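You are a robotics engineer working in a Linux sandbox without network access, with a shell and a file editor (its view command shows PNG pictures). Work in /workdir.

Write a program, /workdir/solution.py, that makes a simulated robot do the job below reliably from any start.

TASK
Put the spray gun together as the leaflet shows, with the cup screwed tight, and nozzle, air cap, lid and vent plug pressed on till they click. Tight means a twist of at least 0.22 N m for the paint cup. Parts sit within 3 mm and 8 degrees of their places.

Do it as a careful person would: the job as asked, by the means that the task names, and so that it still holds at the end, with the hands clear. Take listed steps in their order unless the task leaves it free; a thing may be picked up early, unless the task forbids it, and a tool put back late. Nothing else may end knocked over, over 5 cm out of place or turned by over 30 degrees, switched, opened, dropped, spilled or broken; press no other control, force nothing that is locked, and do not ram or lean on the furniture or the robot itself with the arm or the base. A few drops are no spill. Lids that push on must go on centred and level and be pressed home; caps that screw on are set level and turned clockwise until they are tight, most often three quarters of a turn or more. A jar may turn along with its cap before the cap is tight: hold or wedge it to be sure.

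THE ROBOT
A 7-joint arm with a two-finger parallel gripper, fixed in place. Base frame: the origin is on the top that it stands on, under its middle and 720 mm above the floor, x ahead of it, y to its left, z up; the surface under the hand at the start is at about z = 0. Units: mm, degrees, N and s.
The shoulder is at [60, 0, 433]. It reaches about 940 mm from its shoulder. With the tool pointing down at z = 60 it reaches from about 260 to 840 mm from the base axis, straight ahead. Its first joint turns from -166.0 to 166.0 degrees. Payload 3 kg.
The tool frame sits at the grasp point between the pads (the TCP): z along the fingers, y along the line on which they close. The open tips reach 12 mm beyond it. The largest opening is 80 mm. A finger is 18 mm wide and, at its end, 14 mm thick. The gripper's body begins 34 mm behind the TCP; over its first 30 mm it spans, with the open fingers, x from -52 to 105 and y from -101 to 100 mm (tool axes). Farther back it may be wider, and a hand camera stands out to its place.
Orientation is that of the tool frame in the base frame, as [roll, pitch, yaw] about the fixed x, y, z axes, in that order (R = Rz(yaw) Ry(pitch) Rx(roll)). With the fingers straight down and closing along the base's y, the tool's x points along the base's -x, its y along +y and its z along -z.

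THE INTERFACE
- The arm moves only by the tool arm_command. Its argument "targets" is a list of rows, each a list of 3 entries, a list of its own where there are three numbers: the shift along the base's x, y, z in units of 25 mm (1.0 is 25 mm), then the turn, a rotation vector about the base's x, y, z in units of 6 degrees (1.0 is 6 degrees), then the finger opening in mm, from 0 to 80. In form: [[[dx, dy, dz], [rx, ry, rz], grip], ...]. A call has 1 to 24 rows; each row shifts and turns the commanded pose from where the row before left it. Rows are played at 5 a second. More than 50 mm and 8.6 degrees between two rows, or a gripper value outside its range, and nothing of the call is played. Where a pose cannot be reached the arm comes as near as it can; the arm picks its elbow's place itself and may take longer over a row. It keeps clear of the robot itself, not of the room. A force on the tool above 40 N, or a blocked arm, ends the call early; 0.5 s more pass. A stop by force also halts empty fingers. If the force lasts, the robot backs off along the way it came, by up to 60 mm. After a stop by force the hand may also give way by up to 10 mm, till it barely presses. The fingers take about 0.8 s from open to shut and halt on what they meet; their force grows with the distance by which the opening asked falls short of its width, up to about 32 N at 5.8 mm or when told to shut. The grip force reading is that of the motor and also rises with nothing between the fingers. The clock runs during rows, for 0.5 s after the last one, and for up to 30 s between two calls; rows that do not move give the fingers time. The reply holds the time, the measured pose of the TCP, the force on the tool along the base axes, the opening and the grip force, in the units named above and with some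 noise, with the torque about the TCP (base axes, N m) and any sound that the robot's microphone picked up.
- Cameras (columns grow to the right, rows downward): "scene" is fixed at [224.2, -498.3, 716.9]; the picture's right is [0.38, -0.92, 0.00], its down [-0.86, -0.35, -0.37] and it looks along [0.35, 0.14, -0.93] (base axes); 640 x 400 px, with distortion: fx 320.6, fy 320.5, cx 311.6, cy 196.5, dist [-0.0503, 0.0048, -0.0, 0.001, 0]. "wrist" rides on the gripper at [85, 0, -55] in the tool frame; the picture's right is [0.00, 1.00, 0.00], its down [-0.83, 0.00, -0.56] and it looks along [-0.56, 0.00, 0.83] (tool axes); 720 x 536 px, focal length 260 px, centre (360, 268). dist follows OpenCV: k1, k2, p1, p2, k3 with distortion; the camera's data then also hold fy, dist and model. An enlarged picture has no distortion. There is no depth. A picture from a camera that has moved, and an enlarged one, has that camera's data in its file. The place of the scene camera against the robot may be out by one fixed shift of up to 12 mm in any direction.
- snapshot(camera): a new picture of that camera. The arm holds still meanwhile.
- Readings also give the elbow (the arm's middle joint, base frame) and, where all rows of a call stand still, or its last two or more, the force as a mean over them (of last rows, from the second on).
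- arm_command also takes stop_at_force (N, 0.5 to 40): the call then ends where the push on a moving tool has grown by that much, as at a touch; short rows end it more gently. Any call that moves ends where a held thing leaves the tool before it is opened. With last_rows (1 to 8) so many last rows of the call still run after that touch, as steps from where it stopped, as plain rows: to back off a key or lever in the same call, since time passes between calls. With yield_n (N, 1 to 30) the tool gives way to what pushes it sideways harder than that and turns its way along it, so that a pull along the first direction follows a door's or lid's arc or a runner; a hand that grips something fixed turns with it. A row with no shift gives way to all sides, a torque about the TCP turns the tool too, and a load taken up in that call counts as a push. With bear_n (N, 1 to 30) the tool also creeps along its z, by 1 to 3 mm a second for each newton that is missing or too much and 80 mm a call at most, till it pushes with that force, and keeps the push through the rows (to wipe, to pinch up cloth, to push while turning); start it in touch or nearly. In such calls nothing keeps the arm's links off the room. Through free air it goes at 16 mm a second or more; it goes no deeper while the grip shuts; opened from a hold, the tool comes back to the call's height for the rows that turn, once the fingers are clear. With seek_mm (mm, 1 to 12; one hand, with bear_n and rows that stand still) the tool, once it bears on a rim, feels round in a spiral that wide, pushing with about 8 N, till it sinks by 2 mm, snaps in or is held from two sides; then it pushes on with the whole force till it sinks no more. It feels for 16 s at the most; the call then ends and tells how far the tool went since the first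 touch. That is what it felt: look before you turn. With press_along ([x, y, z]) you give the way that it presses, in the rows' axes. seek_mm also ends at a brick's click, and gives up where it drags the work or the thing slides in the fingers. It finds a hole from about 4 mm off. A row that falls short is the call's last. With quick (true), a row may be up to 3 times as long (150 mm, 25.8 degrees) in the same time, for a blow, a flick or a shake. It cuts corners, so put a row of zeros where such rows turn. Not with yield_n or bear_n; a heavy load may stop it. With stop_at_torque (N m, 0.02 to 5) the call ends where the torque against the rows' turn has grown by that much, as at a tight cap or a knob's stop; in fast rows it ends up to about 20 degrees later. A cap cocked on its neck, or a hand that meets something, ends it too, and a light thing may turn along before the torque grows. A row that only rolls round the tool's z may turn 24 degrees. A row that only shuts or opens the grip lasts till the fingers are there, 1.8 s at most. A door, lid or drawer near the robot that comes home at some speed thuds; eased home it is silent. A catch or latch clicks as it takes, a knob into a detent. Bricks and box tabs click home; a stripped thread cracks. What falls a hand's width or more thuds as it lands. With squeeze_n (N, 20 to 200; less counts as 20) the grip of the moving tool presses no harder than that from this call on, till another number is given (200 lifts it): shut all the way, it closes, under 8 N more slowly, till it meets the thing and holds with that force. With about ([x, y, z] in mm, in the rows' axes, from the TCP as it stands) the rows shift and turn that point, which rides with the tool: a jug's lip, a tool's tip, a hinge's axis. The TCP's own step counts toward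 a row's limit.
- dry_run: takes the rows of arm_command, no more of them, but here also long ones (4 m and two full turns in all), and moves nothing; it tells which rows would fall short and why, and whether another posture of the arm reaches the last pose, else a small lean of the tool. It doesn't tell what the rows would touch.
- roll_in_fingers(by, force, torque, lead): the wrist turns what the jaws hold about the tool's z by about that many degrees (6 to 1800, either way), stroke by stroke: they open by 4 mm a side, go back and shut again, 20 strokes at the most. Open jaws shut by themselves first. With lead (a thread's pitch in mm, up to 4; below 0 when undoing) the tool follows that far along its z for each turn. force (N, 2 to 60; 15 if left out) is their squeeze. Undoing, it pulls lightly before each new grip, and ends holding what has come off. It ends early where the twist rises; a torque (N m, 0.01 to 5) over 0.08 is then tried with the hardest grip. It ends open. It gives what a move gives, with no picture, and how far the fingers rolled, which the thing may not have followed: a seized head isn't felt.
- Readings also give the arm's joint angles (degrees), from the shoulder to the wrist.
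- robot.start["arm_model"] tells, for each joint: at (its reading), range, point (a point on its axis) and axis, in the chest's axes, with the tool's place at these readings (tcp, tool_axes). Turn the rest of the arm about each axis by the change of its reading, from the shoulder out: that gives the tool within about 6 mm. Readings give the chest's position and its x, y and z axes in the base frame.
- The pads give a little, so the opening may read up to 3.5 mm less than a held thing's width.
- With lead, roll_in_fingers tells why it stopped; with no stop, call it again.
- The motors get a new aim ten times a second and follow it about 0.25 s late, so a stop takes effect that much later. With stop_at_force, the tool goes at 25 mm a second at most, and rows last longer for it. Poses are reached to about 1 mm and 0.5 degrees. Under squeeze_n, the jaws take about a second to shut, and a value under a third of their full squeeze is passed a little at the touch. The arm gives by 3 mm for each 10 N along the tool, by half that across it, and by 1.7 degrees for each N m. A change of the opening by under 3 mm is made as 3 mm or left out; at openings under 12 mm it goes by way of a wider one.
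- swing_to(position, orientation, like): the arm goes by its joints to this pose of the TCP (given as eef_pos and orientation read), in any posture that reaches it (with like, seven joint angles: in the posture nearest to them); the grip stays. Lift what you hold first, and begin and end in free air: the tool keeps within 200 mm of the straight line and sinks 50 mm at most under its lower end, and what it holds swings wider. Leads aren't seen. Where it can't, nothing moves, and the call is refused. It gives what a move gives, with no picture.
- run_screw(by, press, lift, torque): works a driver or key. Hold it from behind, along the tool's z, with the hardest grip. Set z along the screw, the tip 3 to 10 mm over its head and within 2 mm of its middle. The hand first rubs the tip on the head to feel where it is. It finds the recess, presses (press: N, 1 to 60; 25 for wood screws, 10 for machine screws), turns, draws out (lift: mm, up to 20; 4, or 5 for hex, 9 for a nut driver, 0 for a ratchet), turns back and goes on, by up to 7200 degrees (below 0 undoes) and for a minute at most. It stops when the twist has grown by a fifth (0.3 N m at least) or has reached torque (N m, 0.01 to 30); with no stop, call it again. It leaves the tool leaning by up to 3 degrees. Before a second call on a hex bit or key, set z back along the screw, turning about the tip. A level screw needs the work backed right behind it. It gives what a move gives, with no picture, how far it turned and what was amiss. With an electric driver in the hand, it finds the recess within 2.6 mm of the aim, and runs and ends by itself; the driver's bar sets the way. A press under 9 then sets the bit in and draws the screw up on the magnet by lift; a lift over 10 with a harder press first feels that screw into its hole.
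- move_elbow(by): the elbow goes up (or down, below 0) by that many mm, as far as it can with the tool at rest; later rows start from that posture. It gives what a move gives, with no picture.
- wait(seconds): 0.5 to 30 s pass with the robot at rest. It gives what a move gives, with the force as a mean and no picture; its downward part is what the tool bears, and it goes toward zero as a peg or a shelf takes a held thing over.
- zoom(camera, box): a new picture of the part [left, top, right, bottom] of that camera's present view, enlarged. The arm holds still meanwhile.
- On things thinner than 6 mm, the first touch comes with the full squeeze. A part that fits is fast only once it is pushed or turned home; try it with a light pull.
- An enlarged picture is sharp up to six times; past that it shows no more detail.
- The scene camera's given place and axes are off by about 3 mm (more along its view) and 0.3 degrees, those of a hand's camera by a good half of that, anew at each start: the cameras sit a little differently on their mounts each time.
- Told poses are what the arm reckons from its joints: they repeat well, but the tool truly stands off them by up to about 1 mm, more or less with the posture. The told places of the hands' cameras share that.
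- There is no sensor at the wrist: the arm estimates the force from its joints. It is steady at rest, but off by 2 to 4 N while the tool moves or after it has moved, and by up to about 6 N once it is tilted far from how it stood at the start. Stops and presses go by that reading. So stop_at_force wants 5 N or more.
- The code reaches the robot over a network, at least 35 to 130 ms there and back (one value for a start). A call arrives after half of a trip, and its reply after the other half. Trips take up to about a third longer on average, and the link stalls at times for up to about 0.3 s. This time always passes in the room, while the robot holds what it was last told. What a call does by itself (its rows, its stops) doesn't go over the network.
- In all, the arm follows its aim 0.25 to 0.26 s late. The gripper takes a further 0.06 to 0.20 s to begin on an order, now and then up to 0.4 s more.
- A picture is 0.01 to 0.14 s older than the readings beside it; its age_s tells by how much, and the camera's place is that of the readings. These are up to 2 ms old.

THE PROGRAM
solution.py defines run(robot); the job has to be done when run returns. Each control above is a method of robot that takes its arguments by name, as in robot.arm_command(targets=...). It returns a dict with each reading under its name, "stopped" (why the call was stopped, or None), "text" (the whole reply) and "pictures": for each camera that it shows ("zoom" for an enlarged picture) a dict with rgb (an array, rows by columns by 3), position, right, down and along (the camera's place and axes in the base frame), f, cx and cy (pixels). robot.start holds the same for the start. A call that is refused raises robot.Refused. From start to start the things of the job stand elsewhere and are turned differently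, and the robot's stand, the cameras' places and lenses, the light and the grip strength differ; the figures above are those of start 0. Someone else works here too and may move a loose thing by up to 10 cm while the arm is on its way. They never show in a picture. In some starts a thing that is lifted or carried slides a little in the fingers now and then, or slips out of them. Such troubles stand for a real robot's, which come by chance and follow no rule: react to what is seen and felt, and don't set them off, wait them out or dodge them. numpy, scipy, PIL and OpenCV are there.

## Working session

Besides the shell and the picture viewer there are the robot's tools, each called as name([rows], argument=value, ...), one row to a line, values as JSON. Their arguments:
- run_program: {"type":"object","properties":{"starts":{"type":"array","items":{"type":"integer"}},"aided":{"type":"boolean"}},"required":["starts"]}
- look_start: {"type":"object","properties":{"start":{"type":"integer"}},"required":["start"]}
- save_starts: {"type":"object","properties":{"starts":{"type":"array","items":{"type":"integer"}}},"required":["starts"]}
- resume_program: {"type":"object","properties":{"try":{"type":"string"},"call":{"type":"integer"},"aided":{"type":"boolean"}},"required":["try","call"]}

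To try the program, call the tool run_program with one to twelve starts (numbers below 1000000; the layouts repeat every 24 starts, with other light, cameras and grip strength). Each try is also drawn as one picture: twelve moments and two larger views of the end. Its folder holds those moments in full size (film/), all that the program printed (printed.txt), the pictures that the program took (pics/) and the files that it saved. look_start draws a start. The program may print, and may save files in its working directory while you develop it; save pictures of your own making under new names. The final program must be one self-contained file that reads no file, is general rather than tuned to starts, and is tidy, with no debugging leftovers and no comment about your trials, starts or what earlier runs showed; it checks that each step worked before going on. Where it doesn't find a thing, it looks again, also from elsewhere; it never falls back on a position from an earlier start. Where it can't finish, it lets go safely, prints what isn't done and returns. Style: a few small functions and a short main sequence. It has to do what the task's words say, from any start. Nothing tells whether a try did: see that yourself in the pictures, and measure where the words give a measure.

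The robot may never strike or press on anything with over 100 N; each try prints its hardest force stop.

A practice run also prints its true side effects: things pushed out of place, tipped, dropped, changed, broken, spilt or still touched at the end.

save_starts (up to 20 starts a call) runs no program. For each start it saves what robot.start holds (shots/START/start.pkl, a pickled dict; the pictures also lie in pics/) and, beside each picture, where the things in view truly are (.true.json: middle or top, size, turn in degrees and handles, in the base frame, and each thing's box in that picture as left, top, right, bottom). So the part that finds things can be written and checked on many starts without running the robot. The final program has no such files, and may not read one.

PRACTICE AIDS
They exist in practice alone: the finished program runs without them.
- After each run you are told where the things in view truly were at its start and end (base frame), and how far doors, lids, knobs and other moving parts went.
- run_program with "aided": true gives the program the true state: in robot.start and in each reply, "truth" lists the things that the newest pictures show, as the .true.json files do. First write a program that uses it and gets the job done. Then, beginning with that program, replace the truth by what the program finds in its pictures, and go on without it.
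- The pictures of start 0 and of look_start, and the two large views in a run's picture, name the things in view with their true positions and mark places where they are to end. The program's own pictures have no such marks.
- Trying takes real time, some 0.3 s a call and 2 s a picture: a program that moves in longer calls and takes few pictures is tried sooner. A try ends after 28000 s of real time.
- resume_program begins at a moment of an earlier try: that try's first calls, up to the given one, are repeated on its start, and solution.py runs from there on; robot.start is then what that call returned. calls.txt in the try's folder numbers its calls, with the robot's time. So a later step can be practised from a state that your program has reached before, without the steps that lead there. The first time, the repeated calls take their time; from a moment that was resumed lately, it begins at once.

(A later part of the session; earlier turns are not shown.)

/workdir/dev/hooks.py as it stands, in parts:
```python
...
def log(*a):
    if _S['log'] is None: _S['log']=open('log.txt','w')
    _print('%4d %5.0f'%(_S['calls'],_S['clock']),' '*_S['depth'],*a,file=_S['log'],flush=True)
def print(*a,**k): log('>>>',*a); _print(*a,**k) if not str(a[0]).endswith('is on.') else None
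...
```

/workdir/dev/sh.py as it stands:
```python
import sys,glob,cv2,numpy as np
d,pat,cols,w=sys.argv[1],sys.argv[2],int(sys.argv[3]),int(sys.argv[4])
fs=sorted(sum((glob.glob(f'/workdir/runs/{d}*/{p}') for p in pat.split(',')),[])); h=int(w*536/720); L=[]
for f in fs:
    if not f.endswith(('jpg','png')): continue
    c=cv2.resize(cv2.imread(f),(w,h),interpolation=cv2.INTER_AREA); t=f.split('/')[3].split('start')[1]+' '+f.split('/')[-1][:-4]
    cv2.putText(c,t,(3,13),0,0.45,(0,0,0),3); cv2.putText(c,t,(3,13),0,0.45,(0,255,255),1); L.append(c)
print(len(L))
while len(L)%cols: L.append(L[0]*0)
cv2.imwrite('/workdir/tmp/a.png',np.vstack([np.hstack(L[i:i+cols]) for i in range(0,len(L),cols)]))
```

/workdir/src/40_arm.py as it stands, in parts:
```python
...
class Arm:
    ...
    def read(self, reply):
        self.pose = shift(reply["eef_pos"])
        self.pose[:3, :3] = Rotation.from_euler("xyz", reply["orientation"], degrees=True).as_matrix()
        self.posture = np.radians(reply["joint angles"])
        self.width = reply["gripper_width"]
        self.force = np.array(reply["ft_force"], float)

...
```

View /workdir/tmp/a.png

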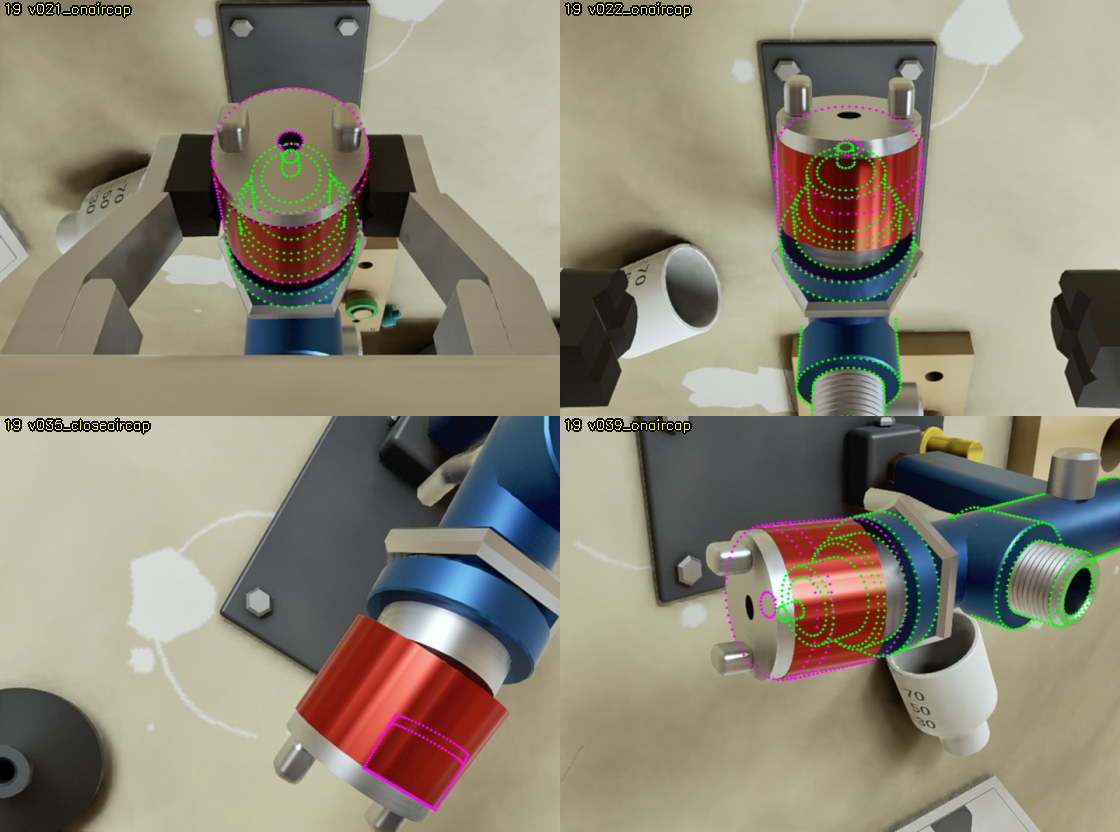

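```bash
cd /workdir; for d in runs/02[789]* runs/030*; do echo "$(basename $d): $(grep -E 'look_on_gun.*aircap|snap' $d/log.txt | sed -n '/aircap/,$p' | awk '/snap/{print "snap"; next} {print}' | sed -E 's/^ *[0-9]+ +[0-9]+ +look_on_gun //; s/\[ *[-0-9.]+ +[-0-9.]+ +([-0-9.]+) *\]/\1/; s/ col [0-9.]+//; s/ \[.*//' | head -7 | tr '\n' '|' | sed 's/  */ /g')"; done; sed -n '/^def fit/,/^def /p' src/36_shapes.py
```

```text
027_start0: 1.8 0.80 HELD tilt 0.2|3.03 0.85 tilt 3.4|snap|snap|0.04 0.84 tilt 0.4|snap|snap|
027_start1: 0.31 0.78 HELD tilt 0.5|0.13 0.81 tilt 0.6|snap|snap|
027_start4: -0.17 0.80 HELD tilt 0.3|-0.21 0.84 tilt 0.4|snap|snap|snap|
027_start6: 0.5 0.81 HELD tilt 0.2|1.88 0.85 tilt 1.7|snap|snap|-0.34 0.88 tilt 0.4|snap|snap|
027_start7: -0.26 0.81 HELD tilt 0.2|0.04 0.84 tilt 0.4|snap|snap|snap|
027_start9: -0.04 0.83 HELD tilt 0.3|1.87 0.86 tilt 4.4|snap|snap|-0.37 0.84 tilt 0.4|snap|snap|
028_start10: -0.14 0.82 HELD tilt 0.1|-0.04 0.84 tilt 0.3|snap|snap|snap|snap|
028_start11: 2.16 0.82 HELD tilt 0.5|1.91 0.84 tilt 2.6|snap|snap|-0.02 0.80 tilt 0.6|snap|snap|
028_start12: -0.32 0.83 HELD tilt 0.3|-0.22 0.85 tilt 0.4|snap|snap|snap|snap|
028_start13: -0.01 0.81 HELD tilt 0.3|-0.01 0.84 tilt 0.4|snap|snap|snap|snap|
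028_start14: -0.24 0.81 HELD tilt 0.3|-0.08 0.83 tilt 0.3|snap|snap|snap|snap|
028_start15: 1.13 0.84 HELD tilt 0.4|1.91 0.85 tilt 1.8|snap|snap|-0.14 0.80 tilt 0.8|snap|
029_start16: -0.84 0.83 HELD tilt 0.4|-0.25 0.85 tilt 0.4|snap|snap|snap|snap|
029_start17: None 0.27 tilt -1.0 -89. v019_onaircap 0.6s|1.22 0.80 HELD tilt 1.0|1.32 0.84 tilt 1.8|snap|snap|-0.41 0.87 tilt 0.4|
029_start18: -0.33 0.79 HELD tilt 0.6|-0.39 0.83 tilt 0.6|snap|snap|snap|snap|
029_start20: 31.72 0.50 HELD tilt 40.4|29.71 0.61 HELD tilt 0.3|29.93 0.63 HELD tilt 3.7|30.14 0.63 HELD tilt 2.9|30.15 0.65 HELD tilt 0.7|29.74 0.66 HELD tilt 1.3|30.22 0.68 HELD tilt 1.2|
029_start21: -0.77 0.84 HELD tilt 0.4|-0.09 0.84 tilt 0.5|snap|snap|snap|
029_start22: 1.54 0.84 HELD tilt 0.3|2.18 0.84 tilt 4.2|snap|snap|-0.08 0.87 tilt 0.4|snap|snap|
029_start23: 0.33 0.75 HELD tilt 0.1|0.32 0.84 tilt 0.5|snap|snap|snap|
029_start39: 
030_start15: 0.19 0.84 HELD tilt 0.7|2. 0.84 tilt 2.3|snap|snap|-0.15 0.79 tilt 0.4|snap|snap|
030_start17: 2.49 0.82 HELD tilt 0.2|1.51 0.85 tilt 1.9|snap|snap|-0.37 0.87 tilt 0.5|snap|snap|
030_start19: 5.04 0.78 HELD tilt 0.1|None 0.52 tilt -1.0 -4. v022_onaircap 0.6s|None 0.51 tilt -1.0 -4. v023_onaircap 0.5s|None 0.44 tilt -1.0 -4. v039_onaircap 0.5s|None 0.43 tilt -1.0 -4. v094_onaircap 0.6s|None 0.33 tilt -1.0 -7. v098_onaircap 0.6s|5.55 0.78 HELD tilt 0.5|
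def fit(shape, guess, pictures, slack, reach=3.0, covers=(), size_doubt=0.03, axes=BASE):
    """The pose near the guess at which the shape's edges lie on those in the pictures, and the share that do.

    slack is how far the guess may be off: along the x, y, z of axes in mm, then about them in degrees. In each
    picture the shape may seem larger or smaller by size_doubt, so that its size says little about its distance.
    """
    sights = np.array([carry(guess, shape.middle) - picture.eye for picture in pictures]) * size_doubt
    prior = block_diag(*(axes[:3, :3] / np.square(part) @ axes[:3, :3].T for part in (slack[:3], slack[3:])), np.eye(len(pictures)))
    pose, sizes, share = guess, np.zeros(len(pictures)), 0.0
    for width in reach * np.array([1, 0.6, 0.35, 0.2, 0.1]):
        evidence = [edge_evidence(picture, shape, shift(size * sight) @ pose, max(1.5 * width, 0.8), covers)
                    for picture, size, sight in zip(pictures, sizes, sights)]
        slopes, offsets, strengths, scales = (np.concatenate(column) for column in zip(*evidence))
        if len(slopes) < 12:
            return pose, 0.0
        own_picture = np.repeat(np.eye(len(pictures)), [len(found[0]) for found in evidence], axis=0)
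        slopes = np.hstack([slopes, own_picture * (slopes[:, :3] @ sights.T)])
        sigma = np.maximum(0.5 * width, np.hypot(0.12, 0.6 / scales))[:, None]
        gone, step = np.concatenate([*difference(guess, pose), sizes]), np.zeros(len(prior))
        for _ in range(5):
            votes = strengths * np.exp(-0.5 * ((offsets - (slopes @ step)[:, None]) / sigma) ** 2)
            weights = votes / (votes.sum(1, keepdims=True) + 0.15) / sigma ** 2 / 10
            step = np.linalg.solve(slopes.T * weights.sum(1) @ slopes + prior,
                                   slopes.T @ (weights * offsets).sum(1) - prior @ gone)
        pose, sizes = moved(pose, step[:3], step[3:6]), sizes + step[6:]
        misses = (offsets - (slopes @ step)[:, None]) / np.hypot(0.25, 0.8 / scales)[:, None]
        share = (strengths * np.exp(-0.5 * misses ** 2)).max(1).mean()
    return pose, share
```

```bash
cd /workdir; grep -v "swing\|  carry\|part_sightings\|identify\|best_sighting\|survey" runs/030_start19/log.txt | cut -c1-200 | sed -n '/nozzle is on/,/air cap is on/p' | tail -n +38 | sed 's/  */ /g'
```

```text
 342 447 choose_taking air cap MOVE c2.0 lean -120 tilt 36 open 12 held [-8.23 0. -1.55] at [39. 63. 19.] 2.8s
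 347 455 >>> Trouble with the air cap: it is no longer where it was.
 347 455 get_clear
 350 459 look_at_seat [-0.02 -0.29 -0.14] 0.69 0.2s
 350 459 with_horns None 0.2s
 350 459 look_on_gun None 0.43 col 0.30 tilt -1.0 [ 3.53 -1.56 -4. ] v094_onaircap 0.6s
 353 463 take air cap
 353 463 choose_taking air cap MOVE c6.4 lean -112 tilt 29 open 12 held [-11.46 0. 6.03] at [45. 16. 18.] 2.1s
 358 470 >>> Trouble with the air cap: it is no longer where it was.
 358 470 get_clear
 362 477 look_at_seat [ 0.07 0.11 -0.02] 0.69 0.2s
 362 477 with_horns None 0.2s
 362 477 look_on_gun None 0.33 col 0.41 tilt -1.0 [ 4.53 -1.55 -7. ] v098_onaircap 0.6s
 368 484 take air cap
 381 506 take air cap
 421 565 take air cap
 421 565 choose_taking air cap direct c0.4 lean -90 tilt 0 open 12 held [-12.5 0. 3.2] at [ 210. -337. 17.] 0.3s
 425 570 with_horns ('by 32', 'level -32.0') 0.3s
 425 570 look_before_taking [-0. 0.15 0.01 28.33 14.89 0.37] 0.82 0.83 err [ 1.03 1.26 -0.81] v118_preaircap 2.3s
 425 570 choose_taking air cap direct c0.6 lean -90 tilt 0 open 12 held [-12.5 0. 3.2] at [ 210. -337. 17.] 0.6s
 428 575 with_horns ('by 0', 'level -32.0') 0.2s
 428 575 look_before_taking [ 0.07 -0.08 0.01 0. -0. 0.06] 0.83 0.84 err [ 1.11 1.16 -0.8 ] v120_preaircap 1.5s
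 428 575 close_on air cap
 442 591 with_horns ('by 1', 'level -30.9') 0.2s
 442 591 look_in_hand True [ 0.8 -0.5 -0.18 0.9 -0.22 0.27] 0.83 0.84 w 33.3 err [ 0.6 0.74 -0.11] v121_handaircap 1.1s
 442 591 put_on air cap
 447 602 with_horns ('by 1', 'level 1.3') 0.2s
 447 602 look_in_hand True [ 1.16 0.09 1.8 1.01 0. -0.16] 0.79 0.79 w 33.2 err [1.96 0.21 0.84] v122_handaircap 1.1s
 449 604 look_at_seat [0.01 0.14 0.16] 0.75 v123_seataircap 0.3s
 457 614 . arm_command {'stop_at_force': 8} at [ 53.43 -2.78 129.3 ] F [ 0.1 0.3 -1.6] w 33.2 stopped in row 12: the force on the tool changed by as much as was asked; the commanded pose now 
 458 616 . arm_command {'stop_at_force': 15} at [ 53.53 -2.98 129.7 ] F [-0.6 0.2 -1.3] w 33.2 stopped in row 10: the force on the tool changed by as much as was asked; the commanded pose now
 460 617 look_at_seat [-0.08 -0.16 0.24] 0.75 v124_seataircap 0.3s
 460 617 with_horns ('by 1', 'level 1.0') 0.2s
 460 617 look_on_gun [-0.33 -0.17 5.55] 0.78 col 0.24 HELD tilt 0.5 [ 4.52 -0.55 0. ] v125_onaircap 1.1s
 461 622 . arm_command {'stop_at_force': 21} at [ 53.43 -3.08 129.4 ] F [-1.4 1.1 -1. ] w 33.2 stopped in row 13: the force on the tool changed by as much as was asked; the commanded pose now
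 463 622 look_at_seat [-0.01 0.25 0.26] 0.77 v126_seataircap 0.3s
 463 622 with_horns ('by 0', 'level 0.0') 0.2s
 463 622 look_on_gun [0.09 0.07 5.92] 0.78 col 0.26 HELD tilt 0.2 [ 4.52 -0.55 0. ] v127_onaircap 1.0s
 464 627 . arm_command {'stop_at_force': 27} at [ 52.23 -2.58 129.2 ] F [-1.3 -0. -2.4] w 33.2 stopped in row 17: the force on the tool changed by as much as was asked; the commanded pose now
 466 628 look_at_seat [-0.04 0.16 0.36] 0.75 v128_seataircap 0.3s
 466 628 with_horns ('by 1', 'level 1.0') 0.2s
 466 628 look_on_gun [ 0.06 -0.17 6.79] 0.80 col 0.28 HELD tilt 1.9 [ 5.52 -0.55 -1. ] v129_onaircap 1.1s
 466 628 feel_in False 3.2s
 470 633 with_horns ('by 0', 'level 0.2') 0.2s
 470 633 look_in_hand True [ 2.78 0.27 0.15 0.01 -1.78 0.09] 0.81 0.81 w 33.2 err [1.88 0.24 0.63] v130_handaircap 1.1s
 472 635 look_at_seat [-0.01 0.13 0.31] 0.79 v131_seataircap 0.3s
 478 643 . arm_command {'stop_at_force': 8} at [ 50.43 -2.29 129.1 ] F [0.3 0.2 0. ] w 33.2 stopped in row 12: the force on the tool changed by as much as was asked; the commanded pose now lie
 479 646 . arm_command {'stop_at_force': 15} at [ 50.73 -2.29 129.2 ] F [-0.29 -2.3 0.6 ] w 33.2 stopped in row 10: the force on the tool changed by as much as was asked; the commanded pose 
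 481 646 look_at_seat [0.03 0.06 0.05] 0.74 v132_seataircap 0.3s
 481 646 with_horns ('by 0', 'level 0.0') 0.2s
 481 646 look_on_gun [0.23 0.14 6. ] 0.81 col 0.29 HELD tilt 0.5 [ 4.52 0.45 -1. ] v133_onaircap 1.1s
 482 651 . arm_command {'stop_at_force': 21} at [ 50.63 -2.29 129.2 ] F [-0.19 -1.9 1.1 ] w 33.2 stopped in row 12: the force on the tool changed by as much as was asked; the commanded pose 
 484 651 look_at_seat [-0.06 0.07 0.26] 0.78 v134_seataircap 0.3s
 484 651 with_horns ('by 2', 'level 2.0') 0.2s
 484 651 look_on_gun [-0.01 -0.02 6.14] 0.81 col 0.30 HELD tilt 0.4 [ 4.52 -0.55 -1. ] v135_onaircap 1.0s
 485 657 . arm_command {'stop_at_force': 27} at [ 46.23 -2.4 129.2 ] F [ 0.21 -3.1 -0.5 ] w 33.2 stopped in row 20: the force on the tool changed by as much as was asked; the commanded pose 
 487 658 look_at_seat [-0.08 -0.17 0.15] 0.75 v136_seataircap 0.3s
 487 658 with_horns ('by 1', 'level 1.1') 0.2s
 487 658 look_on_gun [0.06 0.07 5.31] 0.83 col 0.33 HELD tilt 4.6 [ 3.52 0.44 -2. ] v137_onaircap 1.1s
 487 658 feel_in True 3.2s
 488 660 . arm_command {} at [ 46.03 -2.4 129.1 ] F [-1.3 -0.6 -2.2] w 42.2 ['heard: thud']
 492 664 look_at_seat [0.01 0.01 0.12] 0.68 0.2s
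 492 664 with_horns None 0.2s
 492 664 look_on_gun None 0.26 col 0.00 tilt -1.0 [ 15.66 -40.52 -107. ] v138_onaircap 0.6s
 492 664 >>> Trouble with the air cap: it is not on the gun.
 492 664 get_clear
 494 665 look_at_seat [ 0. -0.01 0.12] 0.68 0.2s
 494 665 with_horns None 0.2s
 494 665 look_on_gun None 0.25 col 0.00 tilt -1.0 [ 15.66 -40.52 -107. ] v139_onaircap 0.6s
 498 672 take air cap
 498 672 choose_taking air cap direct c2.7 lean -67 tilt 21 open 12 held [-18.48 0. 10.85] at [ 72. -38. 18.] 0.5s
 501 676 with_horns ('by 38', 'level -38.0') 0.2s
 501 676 look_before_taking [ -0.33 -1.19 0. -33.49 17.99 -0.66] 0.82 0.84 err [ 0.78 1.01 -0.78] v142_preaircap 1.2s
 501 676 choose_taking air cap direct c2.2 lean -67 tilt 22 open 12 held [-18.48 0. 10.85] at [ 72. -40. 17.] 0.7s
 504 680 with_horns ('by 0', 'level -38.0') 0.2s
 504 680 look_before_taking [-0.13 -0.09 0.02 0.15 0.3 0.08] 0.84 0.85 err [ 0.66 0.94 -0.87] v144_preaircap 1.2s
 504 680 close_on air cap
 518 696 with_horns ('by 1', 'level -37.1') 0.2s
 518 696 look_in_hand True [ 0.61 -0.44 -0.35 0.65 -0.05 -1.04] 0.84 0.85 w 33.8 err [ 1.75 -0.1 -0.6 ] v145_handaircap 1.1s
 518 696 put_on air cap
 522 702 with_horns ('by 1', 'level 1.0') 0.2s
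 522 702 look_in_hand True [0.46 0.49 0.55 1.09 1.73 0.22] 0.84 0.87 w 33.8 err [2.1 0.25 0.13] v146_handaircap 1.1s
 524 704 look_at_seat [-0. 0.04 -0.13] 0.63 v147_seataircap 0.3s
 531 714 . arm_command {'stop_at_force': 8} at [ 60.03 -2.25 127.4 ] F [-0.4 0.8 -1.6] w 33.7 stopped in row 19: the force on the tool changed by as much as was asked; the commanded pose now 
 532 717 . arm_command {'stop_at_force': 15} at [ 59.83 -2.36 127.5 ] F [-1.2 -0.8 0.1] w 33.3 stopped in row 11: the force on the tool changed by as much as was asked; the commanded pose now
 534 718 look_at_seat [-0.01 0.19 -0.25] 0.64 v148_seataircap 0.3s
 534 718 with_horns ('by 6', 'level 6.0') 0.2s
 534 718 look_on_gun [0.05 0.26 3. ] 0.82 col 0.03 HELD tilt 1.8 [ 2.52 -0.56 0. ] v149_onaircap 1.0s
 534 718 feel_in True 1.1s
 540 726 look_at_seat [0.07 0.17 0.07] 0.69 0.2s
 540 726 with_horns ('by 3', 'level 3.0') 0.2s
 540 726 look_on_gun [0.2 0.12 2.87] 0.81 col 0.28 tilt 4.7 [ 2.52 -0.56 -1. ] v150_onaircap 0.6s
 549 738 . arm_command {'stop_at_force': 7} at [ 82.02 0.22 129.5 ] F [ 1.4 -0.9 -1.4] w 13.8 stopped in row 18: the force on the tool changed by as much as was asked; the commanded pose now l
 550 742 . arm_command {'stop_at_force': 24} at [ 80.92 -0.39 129.5 ] F [ 1.3 0.6 -0.1] w 13.8 stopped in row 16: the force on the tool changed by as much as was asked; the commanded pose now 
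 553 746 press_home True heard: snap 0.1s
 556 748 look_at_seat [0.02 0.1 0.13] 0.70 0.2s
 556 748 with_horns ('by 2', 'level 2.0') 0.2s
 556 748 look_on_gun [0.22 0.22 0.09] 0.81 col 0.27 tilt 0.4 [-0.48 -0.57 0. ] v151_onaircap 0.6s
 556 748 >>> The air cap is on.
```

```bash
cd /workdir; grep -v "swing\|  carry\|part_sightings\|identify\|best_sighting\|survey" runs/030_start19/log.txt | cut -c1-200 | sed -n '1,/nozzle is on/p' | sed 's/  */ /g' | tail -22; python3 dev/sh.py 030_start19 'v125*,v129*,v137*,v149*,v013*,v014*' 3 460; ls runs/030_start19 | grep jpg | sed -n 8,16p
```

```text
 18 22 measure_gun [ 0.45 -0.02 -0.75 0.01 -0.05 0.27] 0.65 0.6s
 27 35 take nozzle
 27 35 choose_taking nozzle direct c1.9 lean -90 tilt 1 open 12 held [-14.22 0. 7.2 ] at [213. -20. 27.] 1.3s
 30 44 look_before_taking [ 0.59 0.03 -0.01 0. 0.84 -0.32] 0.80 0.82 err [ 1.05 1.13 -0.72] v007_prenozzle 1.5s
 30 44 close_on nozzle
 44 60 look_in_hand True [-0.45 -0.26 0.07 0. -1.76 -0.03] 0.75 0.75 w 17.7 err [ 1.09 0.45 -0.7 ] v008_handnozzle 0.6s
 44 60 put_on nozzle
 48 65 look_in_hand True [-0.14 0.1 -0.14 -0. -0.09 0.16] 0.77 0.78 w 17.7 err [ 0.4 0.34 -0. ] v009_handnozzle 0.7s
 50 66 look_at_seat [0. 0.04 0.03] 0.78 v010_seatnozzle 0.2s
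 55 73 . arm_command {'stop_at_force': 8} at [ 57.72 -0.26 133.1 ] F [ 2.3 1.31 -0.2 ] w 17.7 stopped in row 11: the force on the tool changed by as much as was asked; the commanded pose n
 56 77 . arm_command {'stop_at_force': 15} at [ 53.92 -0.27 135.2 ] F [-0.8 0.6 0.6] w 17.7 stopped in row 16: the force on the tool changed by as much as was asked; the commanded pose now
 58 78 look_at_seat [ 0.02 0.28 -0.12] 0.77 v011_seatnozzle 0.2s
 58 78 look_on_gun [ 0.08 -0.03 3.82] 0.74 col 0.68 HELD tilt 6.5 [ 2.95 -0.57 2. ] v012_onnozzle 0.6s
 58 78 feel_in True 0.6s
 64 84 look_at_seat [0. 0.25 0.03] 0.76 0.2s
 64 84 look_on_gun [ 0.11 -0.02 3.94] 0.70 col 0.73 tilt 6.7 [ 2.95 -0.57 2. ] v013_onnozzle 0.3s
 73 95 . arm_command {'stop_at_force': 7} at [ 69.82 -0.02 128.4 ] F [ 4.19 1.81 -0.4 ] w 14.5 stopped in row 14: the force on the tool changed by as much as was asked; the commanded pose no
 74 99 . arm_command {'stop_at_force': 24} at [ 68.12 -0.53 129.2 ] F [2.2 0.21 0.7 ] w 14.5 stopped in row 15: the force on the tool changed by as much as was asked; the commanded pose now 
 77 103 press_home True heard: snap 0.1s
 79 103 look_at_seat [ 0. 0.29 -0.04] 0.79 0.2s
 79 103 look_on_gun [ 0.07 -0.07 1.13] 0.72 col 0.68 tilt 4.7 [-0.05 -0.58 1. ] v014_onnozzle 0.3s
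 79 103 >>> The nozzle is on.
6
v008_handnozzle.jpg
v009_handnozzle.jpg
v010_seatnozzle.jpg
v011_seatnozzle.jpg
v012_onnozzle.jpg
v013_onnozzle.jpg
v014_onnozzle.jpg
v015_closeaircap.jpg
v016_preaircap.jpg
```

View /workdir/tmp/a.png

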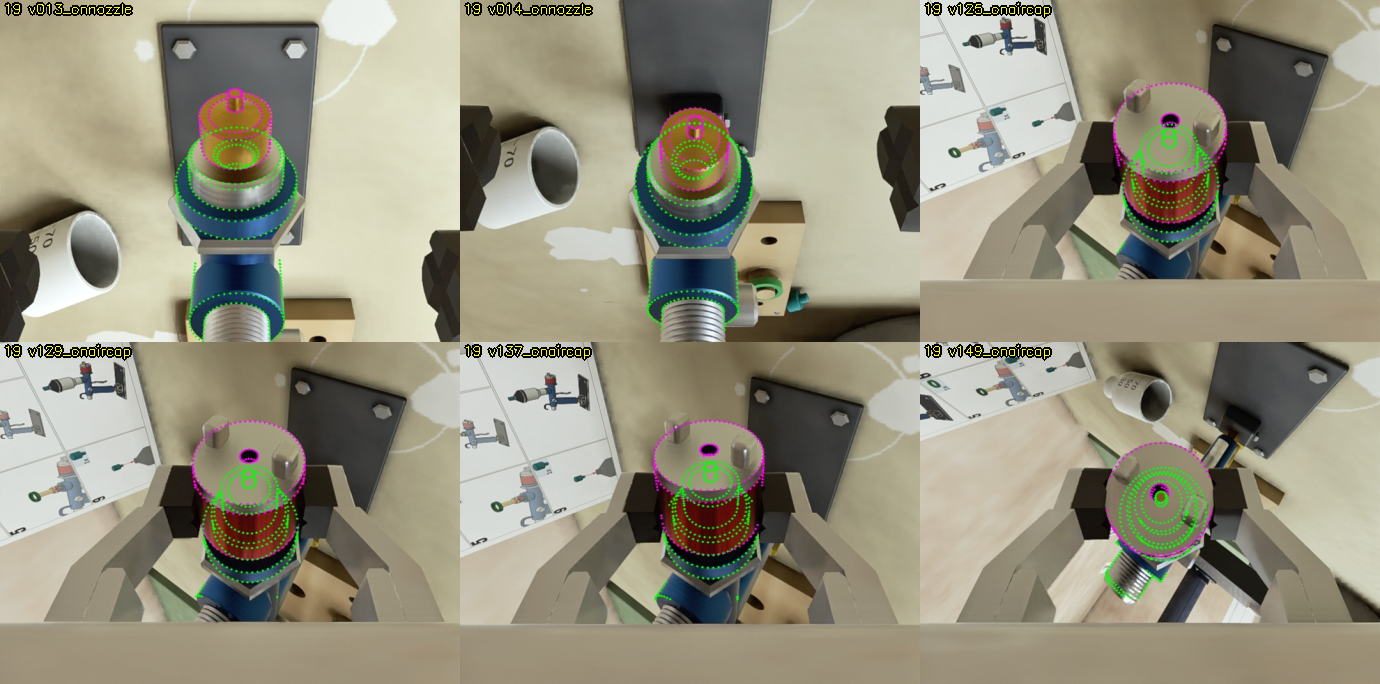

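```bash
cd /workdir; cat > dev/fin.py <<'E'
import sys,glob,re
for pat in sys.argv[1:]:
  for d in sorted(glob.glob('/workdir/runs/'+pat+'*')):
    try: L=open(d+'/log.txt').read().splitlines()
    except: continue
    out=[]; last=None; pressed=False
    for l in L:
        if 'look_on_gun' in l: last=l
        if 'press_home' in l: pressed=True
        m=re.search(r'>>> The (.*) is on',l)
        if m:
            v=re.search(r'\[\s*(\S+)\s+(\S+)\s+(\S+)\s*\].*tilt (\S+)',last)
            out.append('%s%s %.1f/%.1f'%(m.group(1)[-4:],'*' if pressed else '',float(v.group(3)),float(v.group(4)))); pressed=False
    print(d.split('/')[-1][:12].ljust(12),' | '.join(out))
E
python3 dev/fin.py 027 028 029 030
```

```text
027_start0   zzle* 0.5/0.8 |  cap* 0.0/0.4 | iner 0.5/0.9 | seal 0.5/0.3 | cup -0.1/0.5 | ieve -0.8/0.2 | lid* 0.2/0.1 | plug* -0.1/0.5
027_start1   zzle* 0.5/0.4 |  cap 0.1/0.6 | iner 0.3/0.3 | seal* -0.7/0.7 | cup -0.6/0.2 | ieve -0.2/0.3 | lid* 0.1/0.2
027_start4   zzle* 0.3/0.6 |  cap -0.2/0.4 | iner 0.5/0.8 | seal* -0.9/0.4 | cup 0.1/0.4 | ieve -0.6/0.4 | lid* 0.1/0.1 | plug 0.8/2.0
027_start6   zzle* 0.2/1.8 |  cap* -0.3/0.4 | iner 0.3/0.7 | seal 0.7/0.6 | cup 0.1/0.6 | ieve -0.5/0.2 | lid 0.2/0.0 | plug* 0.2/1.4
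027_start7   zzle* 0.3/0.7 |  cap 0.0/0.4 | iner 0.7/0.9 | seal 1.0/1.3 | cup -0.1/0.8 | ieve -0.1/0.1 | lid 0.9/0.1 | plug* -0.1/2.2
027_start9   zzle* 0.1/0.8 |  cap* -0.4/0.4 | iner 0.1/0.4 | seal -0.2/1.5 | cup -0.3/0.7 | ieve -0.7/0.1 | lid* 0.3/0.0 | plug 1.0/3.6
028_start10  zzle* 0.5/1.0 |  cap -0.0/0.3 | iner 0.6/0.3 | seal* -0.8/0.4 | cup -0.1/0.4 | ieve -0.4/0.1 | lid* 0.5/0.2 | plug* 0.1/0.4
028_start11  zzle* 0.3/0.2 |  cap* -0.0/0.6 | iner -0.3/0.8 | seal* 0.1/0.6 | cup -0.3/0.6 | ieve -1.1/0.1 | lid* 0.1/0.2 | plug* -0.6/0.2
028_start12  zzle* 0.3/0.9 |  cap -0.2/0.4 | iner 0.3/0.9 | seal* -0.7/1.0 | cup -0.2/0.2 | ieve -0.6/0.3 | lid* 0.6/0.2 | plug* 0.8/1.4
028_start13  zzle* 0.5/0.9 |  cap -0.0/0.4 | iner 0.5/0.2 | seal* -0.9/1.2 | cup -0.1/0.5 | ieve -0.1/0.1 | lid* 0.8/0.1 | plug* 0.5/1.2
028_start14  zzle* 0.2/0.5 |  cap -0.1/0.3 | iner 0.5/0.7 | seal* -0.3/0.6 | cup -0.0/0.5 | ieve -0.0/0.1 | lid* 0.4/0.0 | plug* 0.3/1.1
028_start15  zzle* 0.1/0.3 |  cap* -0.1/0.8 | iner 0.7/1.1 | seal* 0.4/0.2 | cup -0.0/0.7 | ieve -0.7/0.1 | lid 0.7/0.1
029_start16  zzle* 0.1/0.9 |  cap -0.2/0.4 | iner 0.7/1.1 | seal* -0.5/0.5 | cup 0.2/0.2 | ieve 0.1/0.2 | lid* 0.5/0.1 | plug* -0.2/1.8
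029_start17  zzle* 0.3/1.6 |  cap* -0.4/0.4
029_start18  zzle* 0.1/0.3 |  cap -0.4/0.6 | iner -0.6/0.7 | seal* -0.6/0.6 | cup -0.6/0.4 | ieve -1.7/0.1 | lid* -0.0/0.4 | plug* 0.2/0.6
029_start20  zzle* 0.2/0.4 |  cap 0.1/0.6 | iner 1.0/1.4 | seal* -0.0/1.2 | cup 0.1/0.5 | ieve 0.5/0.1 | lid* 0.2/0.2 | plug* 0.4/0.8
029_start21  zzle* 0.1/0.3 |  cap -0.1/0.5 | iner 0.1/0.7 | seal* -0.3/0.2 | cup -0.1/0.1 | ieve -0.5/0.2 | lid 0.0/0.4 | plug* 0.2/1.1
029_start22  zzle* 0.6/0.3 |  cap* -0.1/0.4 | iner 0.1/1.3 | seal* -0.5/0.3 | cup 0.1/0.4 | ieve -0.5/0.2 | lid 0.3/0.3 | plug* -0.4/1.7
029_start23  zzle* 0.5/0.5 |  cap 0.3/0.5 | iner 0.2/0.5 | seal* -1.0/0.2 | cup -0.6/0.8 | ieve 0.2/0.2 | lid 0.3/0.3 | plug* 0.1/0.8
029_start39  
030_start15  zzle* -0.0/0.4 |  cap* -0.1/0.4 | iner 0.3/1.3 | seal* 0.2/0.3 | cup -0.3/0.6 | ieve -0.6/0.0 | lid* 0.3/0.1 | plug* 0.3/0.4
030_start17  zzle* 0.1/0.7 |  cap* -0.4/0.5 | iner -0.1/0.3 | seal* -0.6/0.8 | cup -0.4/0.5 | ieve -0.8/0.2 | lid 0.1/0.2 | plug* 0.1/1.2
030_start19  zzle* 1.1/4.7 |  cap* 0.1/0.4 | iner -0.2/1.0 | seal* -1.0/0.4 | cup -0.3/0.4 | ieve 1.1/0.2 | lid* -0.0/0.2 | plug* 0.1/0.7
```

```bash
cd /workdir; for d in runs/02[789]* runs/030*; do grep -B1 -E "look_in_hand.*aircap" $d/log.txt | grep with_horns; done | sed -E 's/.*with_horns //; s/ [0-9.]+s$//; s/.*level.*/seen/' | sort | uniq -c; grep -B1 -E "look_in_hand.*aircap" runs/02[789]*/log.txt runs/030*/log.txt | grep -A1 "None" | cut -c1-200;  grep -v "swing\|  carry\|part_sightings\|identify\|best_sighting\|survey" runs/030_start19/log.txt | cut -c1-200 | sed -n '/lid is on/,$p' | sed 's/  */ /g'
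```

```text
     11 None
     50 seen
runs/029_start20/log.txt-  98   136   with_horns None 0.3s
runs/029_start20/log.txt:  98   136  look_in_hand True [-2.67  0.38  0.33 -0.01  0.93 -1.55] 0.42 0.53 w 33.1 err [-8.76 -0.37 -0.62] v016_handaircap 1.2s
--
runs/029_start20/log.txt- 103   148    with_horns None 0.3s
runs/029_start20/log.txt: 103   148   look_in_hand True [ 0.07  1.6  -0.13  0.01 -1.16 -0.77] 0.29 0.47 w 33.1 err [ 8.24 -1.55 -0.65] v017_handaircap 1.2s
--
runs/029_start20/log.txt- 119   164    with_horns None 0.3s
runs/029_start20/log.txt: 119   164   look_in_hand True [ 1.44  0.   -0.19 -0.04  6.63  2.09] 0.47 0.61 w 33.1 err [ 9.68 -2.79  1.4 ] v021_handaircap 1.3s
--
runs/029_start20/log.txt- 135   180    with_horns None 0.2s
runs/029_start20/log.txt: 135   180   look_in_hand True [ 0.5  -0.18  0.08  0.01  0.38  0.08] 0.60 0.60 w 33.1 err [10.1  -1.9   0.49] v025_handaircap 1.1s
--
runs/029_start20/log.txt- 151   196    with_horns None 0.2s
runs/029_start20/log.txt: 151   196   look_in_hand True [ 0.62  0.34  0.4  -0.01  3.26 -0.07] 0.64 0.64 w 33.1 err [10.24 -2.38  1.37] v029_handaircap 1.2s
--
runs/029_start20/log.txt- 168   220   with_horns None 0.2s
runs/029_start20/log.txt: 168   220  look_in_hand True [ 0.53 -0.15  0.61 -0.01  1.76 -0.05] 0.66 0.66 w 33.1 err [ 9.7  -1.74  0.82] v033_handaircap 1.1s
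--
runs/029_start20/log.txt- 172   225    with_horns None 0.2s
runs/029_start20/log.txt: 172   225   look_in_hand True [ 0.01  0.16 -0.13  0.01  0.01  0.05] 0.64 0.64 w 33.1 err [ 9.98 -1.7   0.07] v034_handaircap 1.2s
--
runs/029_start20/log.txt- 188   241    with_horns None 0.3s
runs/029_start20/log.txt: 188   241   look_in_hand True [ 0.41  0.05  0.01 -0.03  0.89 -0.15] 0.64 0.64 w 33.1 err [10.56 -2.37  0.45] v038_handaircap 1.2s
--
runs/029_start20/log.txt- 205   258    with_horns None 0.3s
runs/029_start20/log.txt: 205   258   look_in_hand True [ 0.47 -0.33  0.32  0.11  0.98  0.03] 0.66 0.66 w 33.1 err [10.25 -1.74  1.  ] v042_handaircap 1.3s
--
runs/029_start20/log.txt- 221   274    with_horns None 0.3s
runs/029_start20/log.txt: 221   274   look_in_hand True [0.72 0.1  0.32 0.   1.55 0.02] 0.67 0.67 w 33.1 err [10.14 -1.26  1.01] v046_handaircap 1.2s
--
runs/029_start20/log.txt- 238   298   with_horns None 0.2s
runs/029_start20/log.txt: 238   298  look_in_hand True [ 1.15 -0.01  0.27  0.11  2.5   0.02] 0.63 0.63 w 33.1 err [10.52 -2.24  1.02] v050_handaircap 1.1s
 781 1177 >>> The lid is on.
 781 1177 take vent plug
 785 1192 push_clear vent plug
 791 1206 . arm_command {'stop_at_force': 8} at [-341.23 -105.59 24.9 ] F [-0.01 2.3 1.6 ] w 0.0 stopped in row 6: the force on the tool changed by as much as was asked; the commanded pose n
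 795 1210 take vent plug
 798 1219 push_clear vent plug
 802 1229 . arm_command {'stop_at_force': 8} at [-338.95 -99.18 25.5 ] F [ 0.9 1.4 -0.5] w 0.0 stopped in row 5: the force on the tool changed by as much as was asked; the commanded pose now 
 806 1233 take vent plug
 809 1242 push_clear vent plug
 813 1252 . arm_command {'stop_at_force': 8} at [-330.34 -101.45 25.3 ] F [1.4 1. 3.3] w 0.0 stopped in row 7: the force on the tool changed by as much as was asked; the commanded pose now lie
 817 1256 take vent plug
 820 1265 push_clear vent plug
 824 1275 . arm_command {'stop_at_force': 8} at [-326.54 -102.34 24.4 ] F [0.39 3. 1.6 ] w 0.0 stopped in row 5: the force on the tool changed by as much as was asked; the commanded pose now 
 828 1279 take vent plug
 831 1289 push_clear vent plug
 835 1298 . arm_command {'stop_at_force': 8} at [-314.95 -100.6 24.9 ] F [0.09 2. 2.4 ] w 0.0 stopped in row 7: the force on the tool changed by as much as was asked; the commanded pose now 
 839 1302 >>> Trouble with the vent plug: it could not be taken the right way.
 839 1302 get_clear
 839 1302 take vent plug
 842 1315 push_clear vent plug
 846 1324 . arm_command {'stop_at_force': 8} at [-305.13 -105.47 26.3 ] F [1.8 1.31 1.6 ] w 0.0 stopped in row 6: the force on the tool changed by as much as was asked; the commanded pose now 
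 850 1329 take vent plug
 853 1346 push_clear vent plug
 859 1360 . arm_command {'stop_at_force': 8} at [-296.24 -103.44 24.4 ] F [-0.71 2.7 2.1 ] w 0.0 stopped in row 5: the force on the tool changed by as much as was asked; the commanded pose n
 864 1366 take vent plug
 864 1366 choose_taking vent plug MOVE c10.6 lean 60 tilt 29 open 64 held [ 7.68 0. 13.41] at [-284. -107. 8.] 4.6s
 868 1375 look_before_taking [-0.28 -0.37 -0. -0.23 0.06 -0.08] 0.87 0.87 err [ 0.35 -0.05 0.04] v207_preventplug 1.7s
 868 1375 close_on vent plug
 881 1389 look_in_hand True [-0.79 -0.76 -0.84 0.15 0.16 -0.26] 0.86 0.88 w 14.8 err [0.6 0. 0.82] v208_handventplug 0.8s
 881 1389 lay_down
 884 1398 . arm_command {'stop_at_force': 6} at [ -62.32 -198.66 16.1 ] F [0.8 0.2 3.8] w 14.8 stopped in row 6: the force on the tool changed by as much as was asked; the commanded pose now li
 891 1406 take vent plug
 891 1406 choose_taking vent plug direct c4.7 lean 52 tilt 37 open 12 held [10.35 0. 18.7 ] at [ -60. -200. 8.] 0.3s
 895 1412 look_before_taking [-0.48 0.05 0. -0.17 -0.1 -0.11] 0.90 0.91 err [ 1.18 0.57 -0.07] v211_preventplug 1.7s
 895 1412 close_on vent plug
 909 1428 look_in_hand True [ 0.03 -0.39 -0.15 -0.18 -0.74 0.23] 0.89 0.89 w 14.8 err [1.46 0.32 0.06] v212_handventplug 0.8s
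 909 1428 put_on vent plug
 913 1435 look_in_hand True [ 0.09 -0.22 -0.26 -0.08 0.05 0.1 ] 0.91 0.91 w 14.8 err [ 0.78 0.45 -0.31] v213_handventplug 0.7s
 915 1437 look_at_seat [-0.1 -0.17 -0.1 ] 0.80 v214_seatventplug 1.0s
 922 1445 . arm_command {'stop_at_force': 8} at [ 3.75 -7.84 279.5 ] F [-2.4 -0.11 4.8 ] w 14.8 stopped in row 11: the force on the tool changed by as much as was asked; the commanded pose n
 923 1448 . arm_command {'stop_at_force': 15} at [ 3.65 -8.04 276.9 ] F [-2.5 -0.31 6.1 ] w 14.8 stopped in row 13: the force on the tool changed by as much as was asked; the commanded pose 
 925 1449 look_at_seat [-0.14 -0.1 -0.02] 0.78 v215_seatventplug 1.0s
 925 1449 look_on_gun [0.04 0.01 4.4 ] 0.90 col 0.49 HELD tilt 0.6 [-0.98 -0.76 5. ] v216_onventplug 1.5s
 925 1449 feel_in True 1.5s
 931 1458 look_at_seat [ 0.04 -0.12 -0.13] 0.81 0.8s
 931 1458 look_on_gun [0.1 0.14 5.79] 0.62 col 0.85 tilt 6.9 [-1.98 1.24 5. ] v217_onventplug 1.1s
 940 1472 . arm_command {'stop_at_force': 7} at [ 1.42 0.15 292.1 ] F [0.6 0.7 3. ] w 2.6 stopped in row 12: the force on the tool changed by as much as was asked; the commanded pose now lies 
 941 1477 . arm_command {'stop_at_force': 24} at [ 2.13 -2.75 285.5 ] F [0.4 1.5 1.5] w 2.6 stopped in row 21: the force on the tool changed by as much as was asked; the commanded pose now lies
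 944 1481 press_home True heard: snap 0.4s
 947 1484 look_at_seat [ 0.04 0.28 -0.04] 0.65 0.7s
 947 1484 look_on_gun [-0.01 0.09 0.06] 0.88 col 0.95 tilt 0.7 [-0.98 -0.76 0. ] v218_onventplug 1.0s
 947 1484 >>> The vent plug is on.
```

```bash
cd /workdir; grep -E "part_sightings vent|best_sighting v.*plug" runs/030_start19/log.txt | tail -24 | cut -c1-150; python3 dev/sh.py 030_start19 'v19[2-9]_closevent*,v20[0-5]_closevent*' 4 340
```

```text
 817  1256   part_sightings vent plug [('0.84/0.82', [-316.0, -96.0, 8.0], 90)] 0.4s
 817  1256  best_sighting v197_closeventplug 0.4s
 820  1265   part_sightings vent plug [('0.85/0.85', [-316.0, -96.0, 8.0], 89)] 0.3s
 820  1265  best_sighting v198_closeventplug 0.3s
 828  1279   part_sightings vent plug [('0.84/0.83', [-313.0, -97.0, 8.0], 89)] 0.3s
 828  1279  best_sighting v199_closeventplug 0.3s
 831  1289   part_sightings vent plug [('0.86/0.85', [-313.0, -97.0, 8.0], 90)] 0.3s
 831  1289  best_sighting v200_closeventplug 0.3s
 839  1302   part_sightings vent plug [('0.82/0.82', [-303.0, -100.0, 8.0], 89)] 0.3s
 839  1302  best_sighting v201_closeventplug 0.4s
 842  1315   part_sightings vent plug [('0.83/0.84', [-303.0, -101.0, 8.0], 89)] 0.3s
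 842  1315  best_sighting v202_closeventplug 0.3s
 850  1329   part_sightings vent plug [('0.83/0.85', [-291.0, -104.0, 8.0], 89)] 0.4s
 850  1329  best_sighting v203_closeventplug 0.4s
 853  1346   part_sightings vent plug [('0.83/0.85', [-291.0, -105.0, 8.0], 89)] 0.4s
 853  1346  best_sighting v204_closeventplug 0.4s
 864  1366   part_sightings vent plug [('0.86/0.84', [-284.0, -107.0, 8.0], 89)] 0.3s
 864  1366  best_sighting v205_closeventplug 0.3s
 868  1375     part_sightings vent plug [('0.87/0.86', [-284.0, -108.0, 8.0], 89)] 0.3s
 868  1375    best_sighting v206_closeventplug 0.3s
 891  1406   part_sightings vent plug [('0.84/0.82', [-60.0, -200.0, 8.0], 89)] 0.3s
 891  1406  best_sighting v209_closeventplug 0.3s
 895  1412     part_sightings vent plug [('0.89/0.91', [-60.0, -200.0, 8.0], 90)] 0.3s
 895  1412    best_sighting v210_closeventplug 0.3s
14
```

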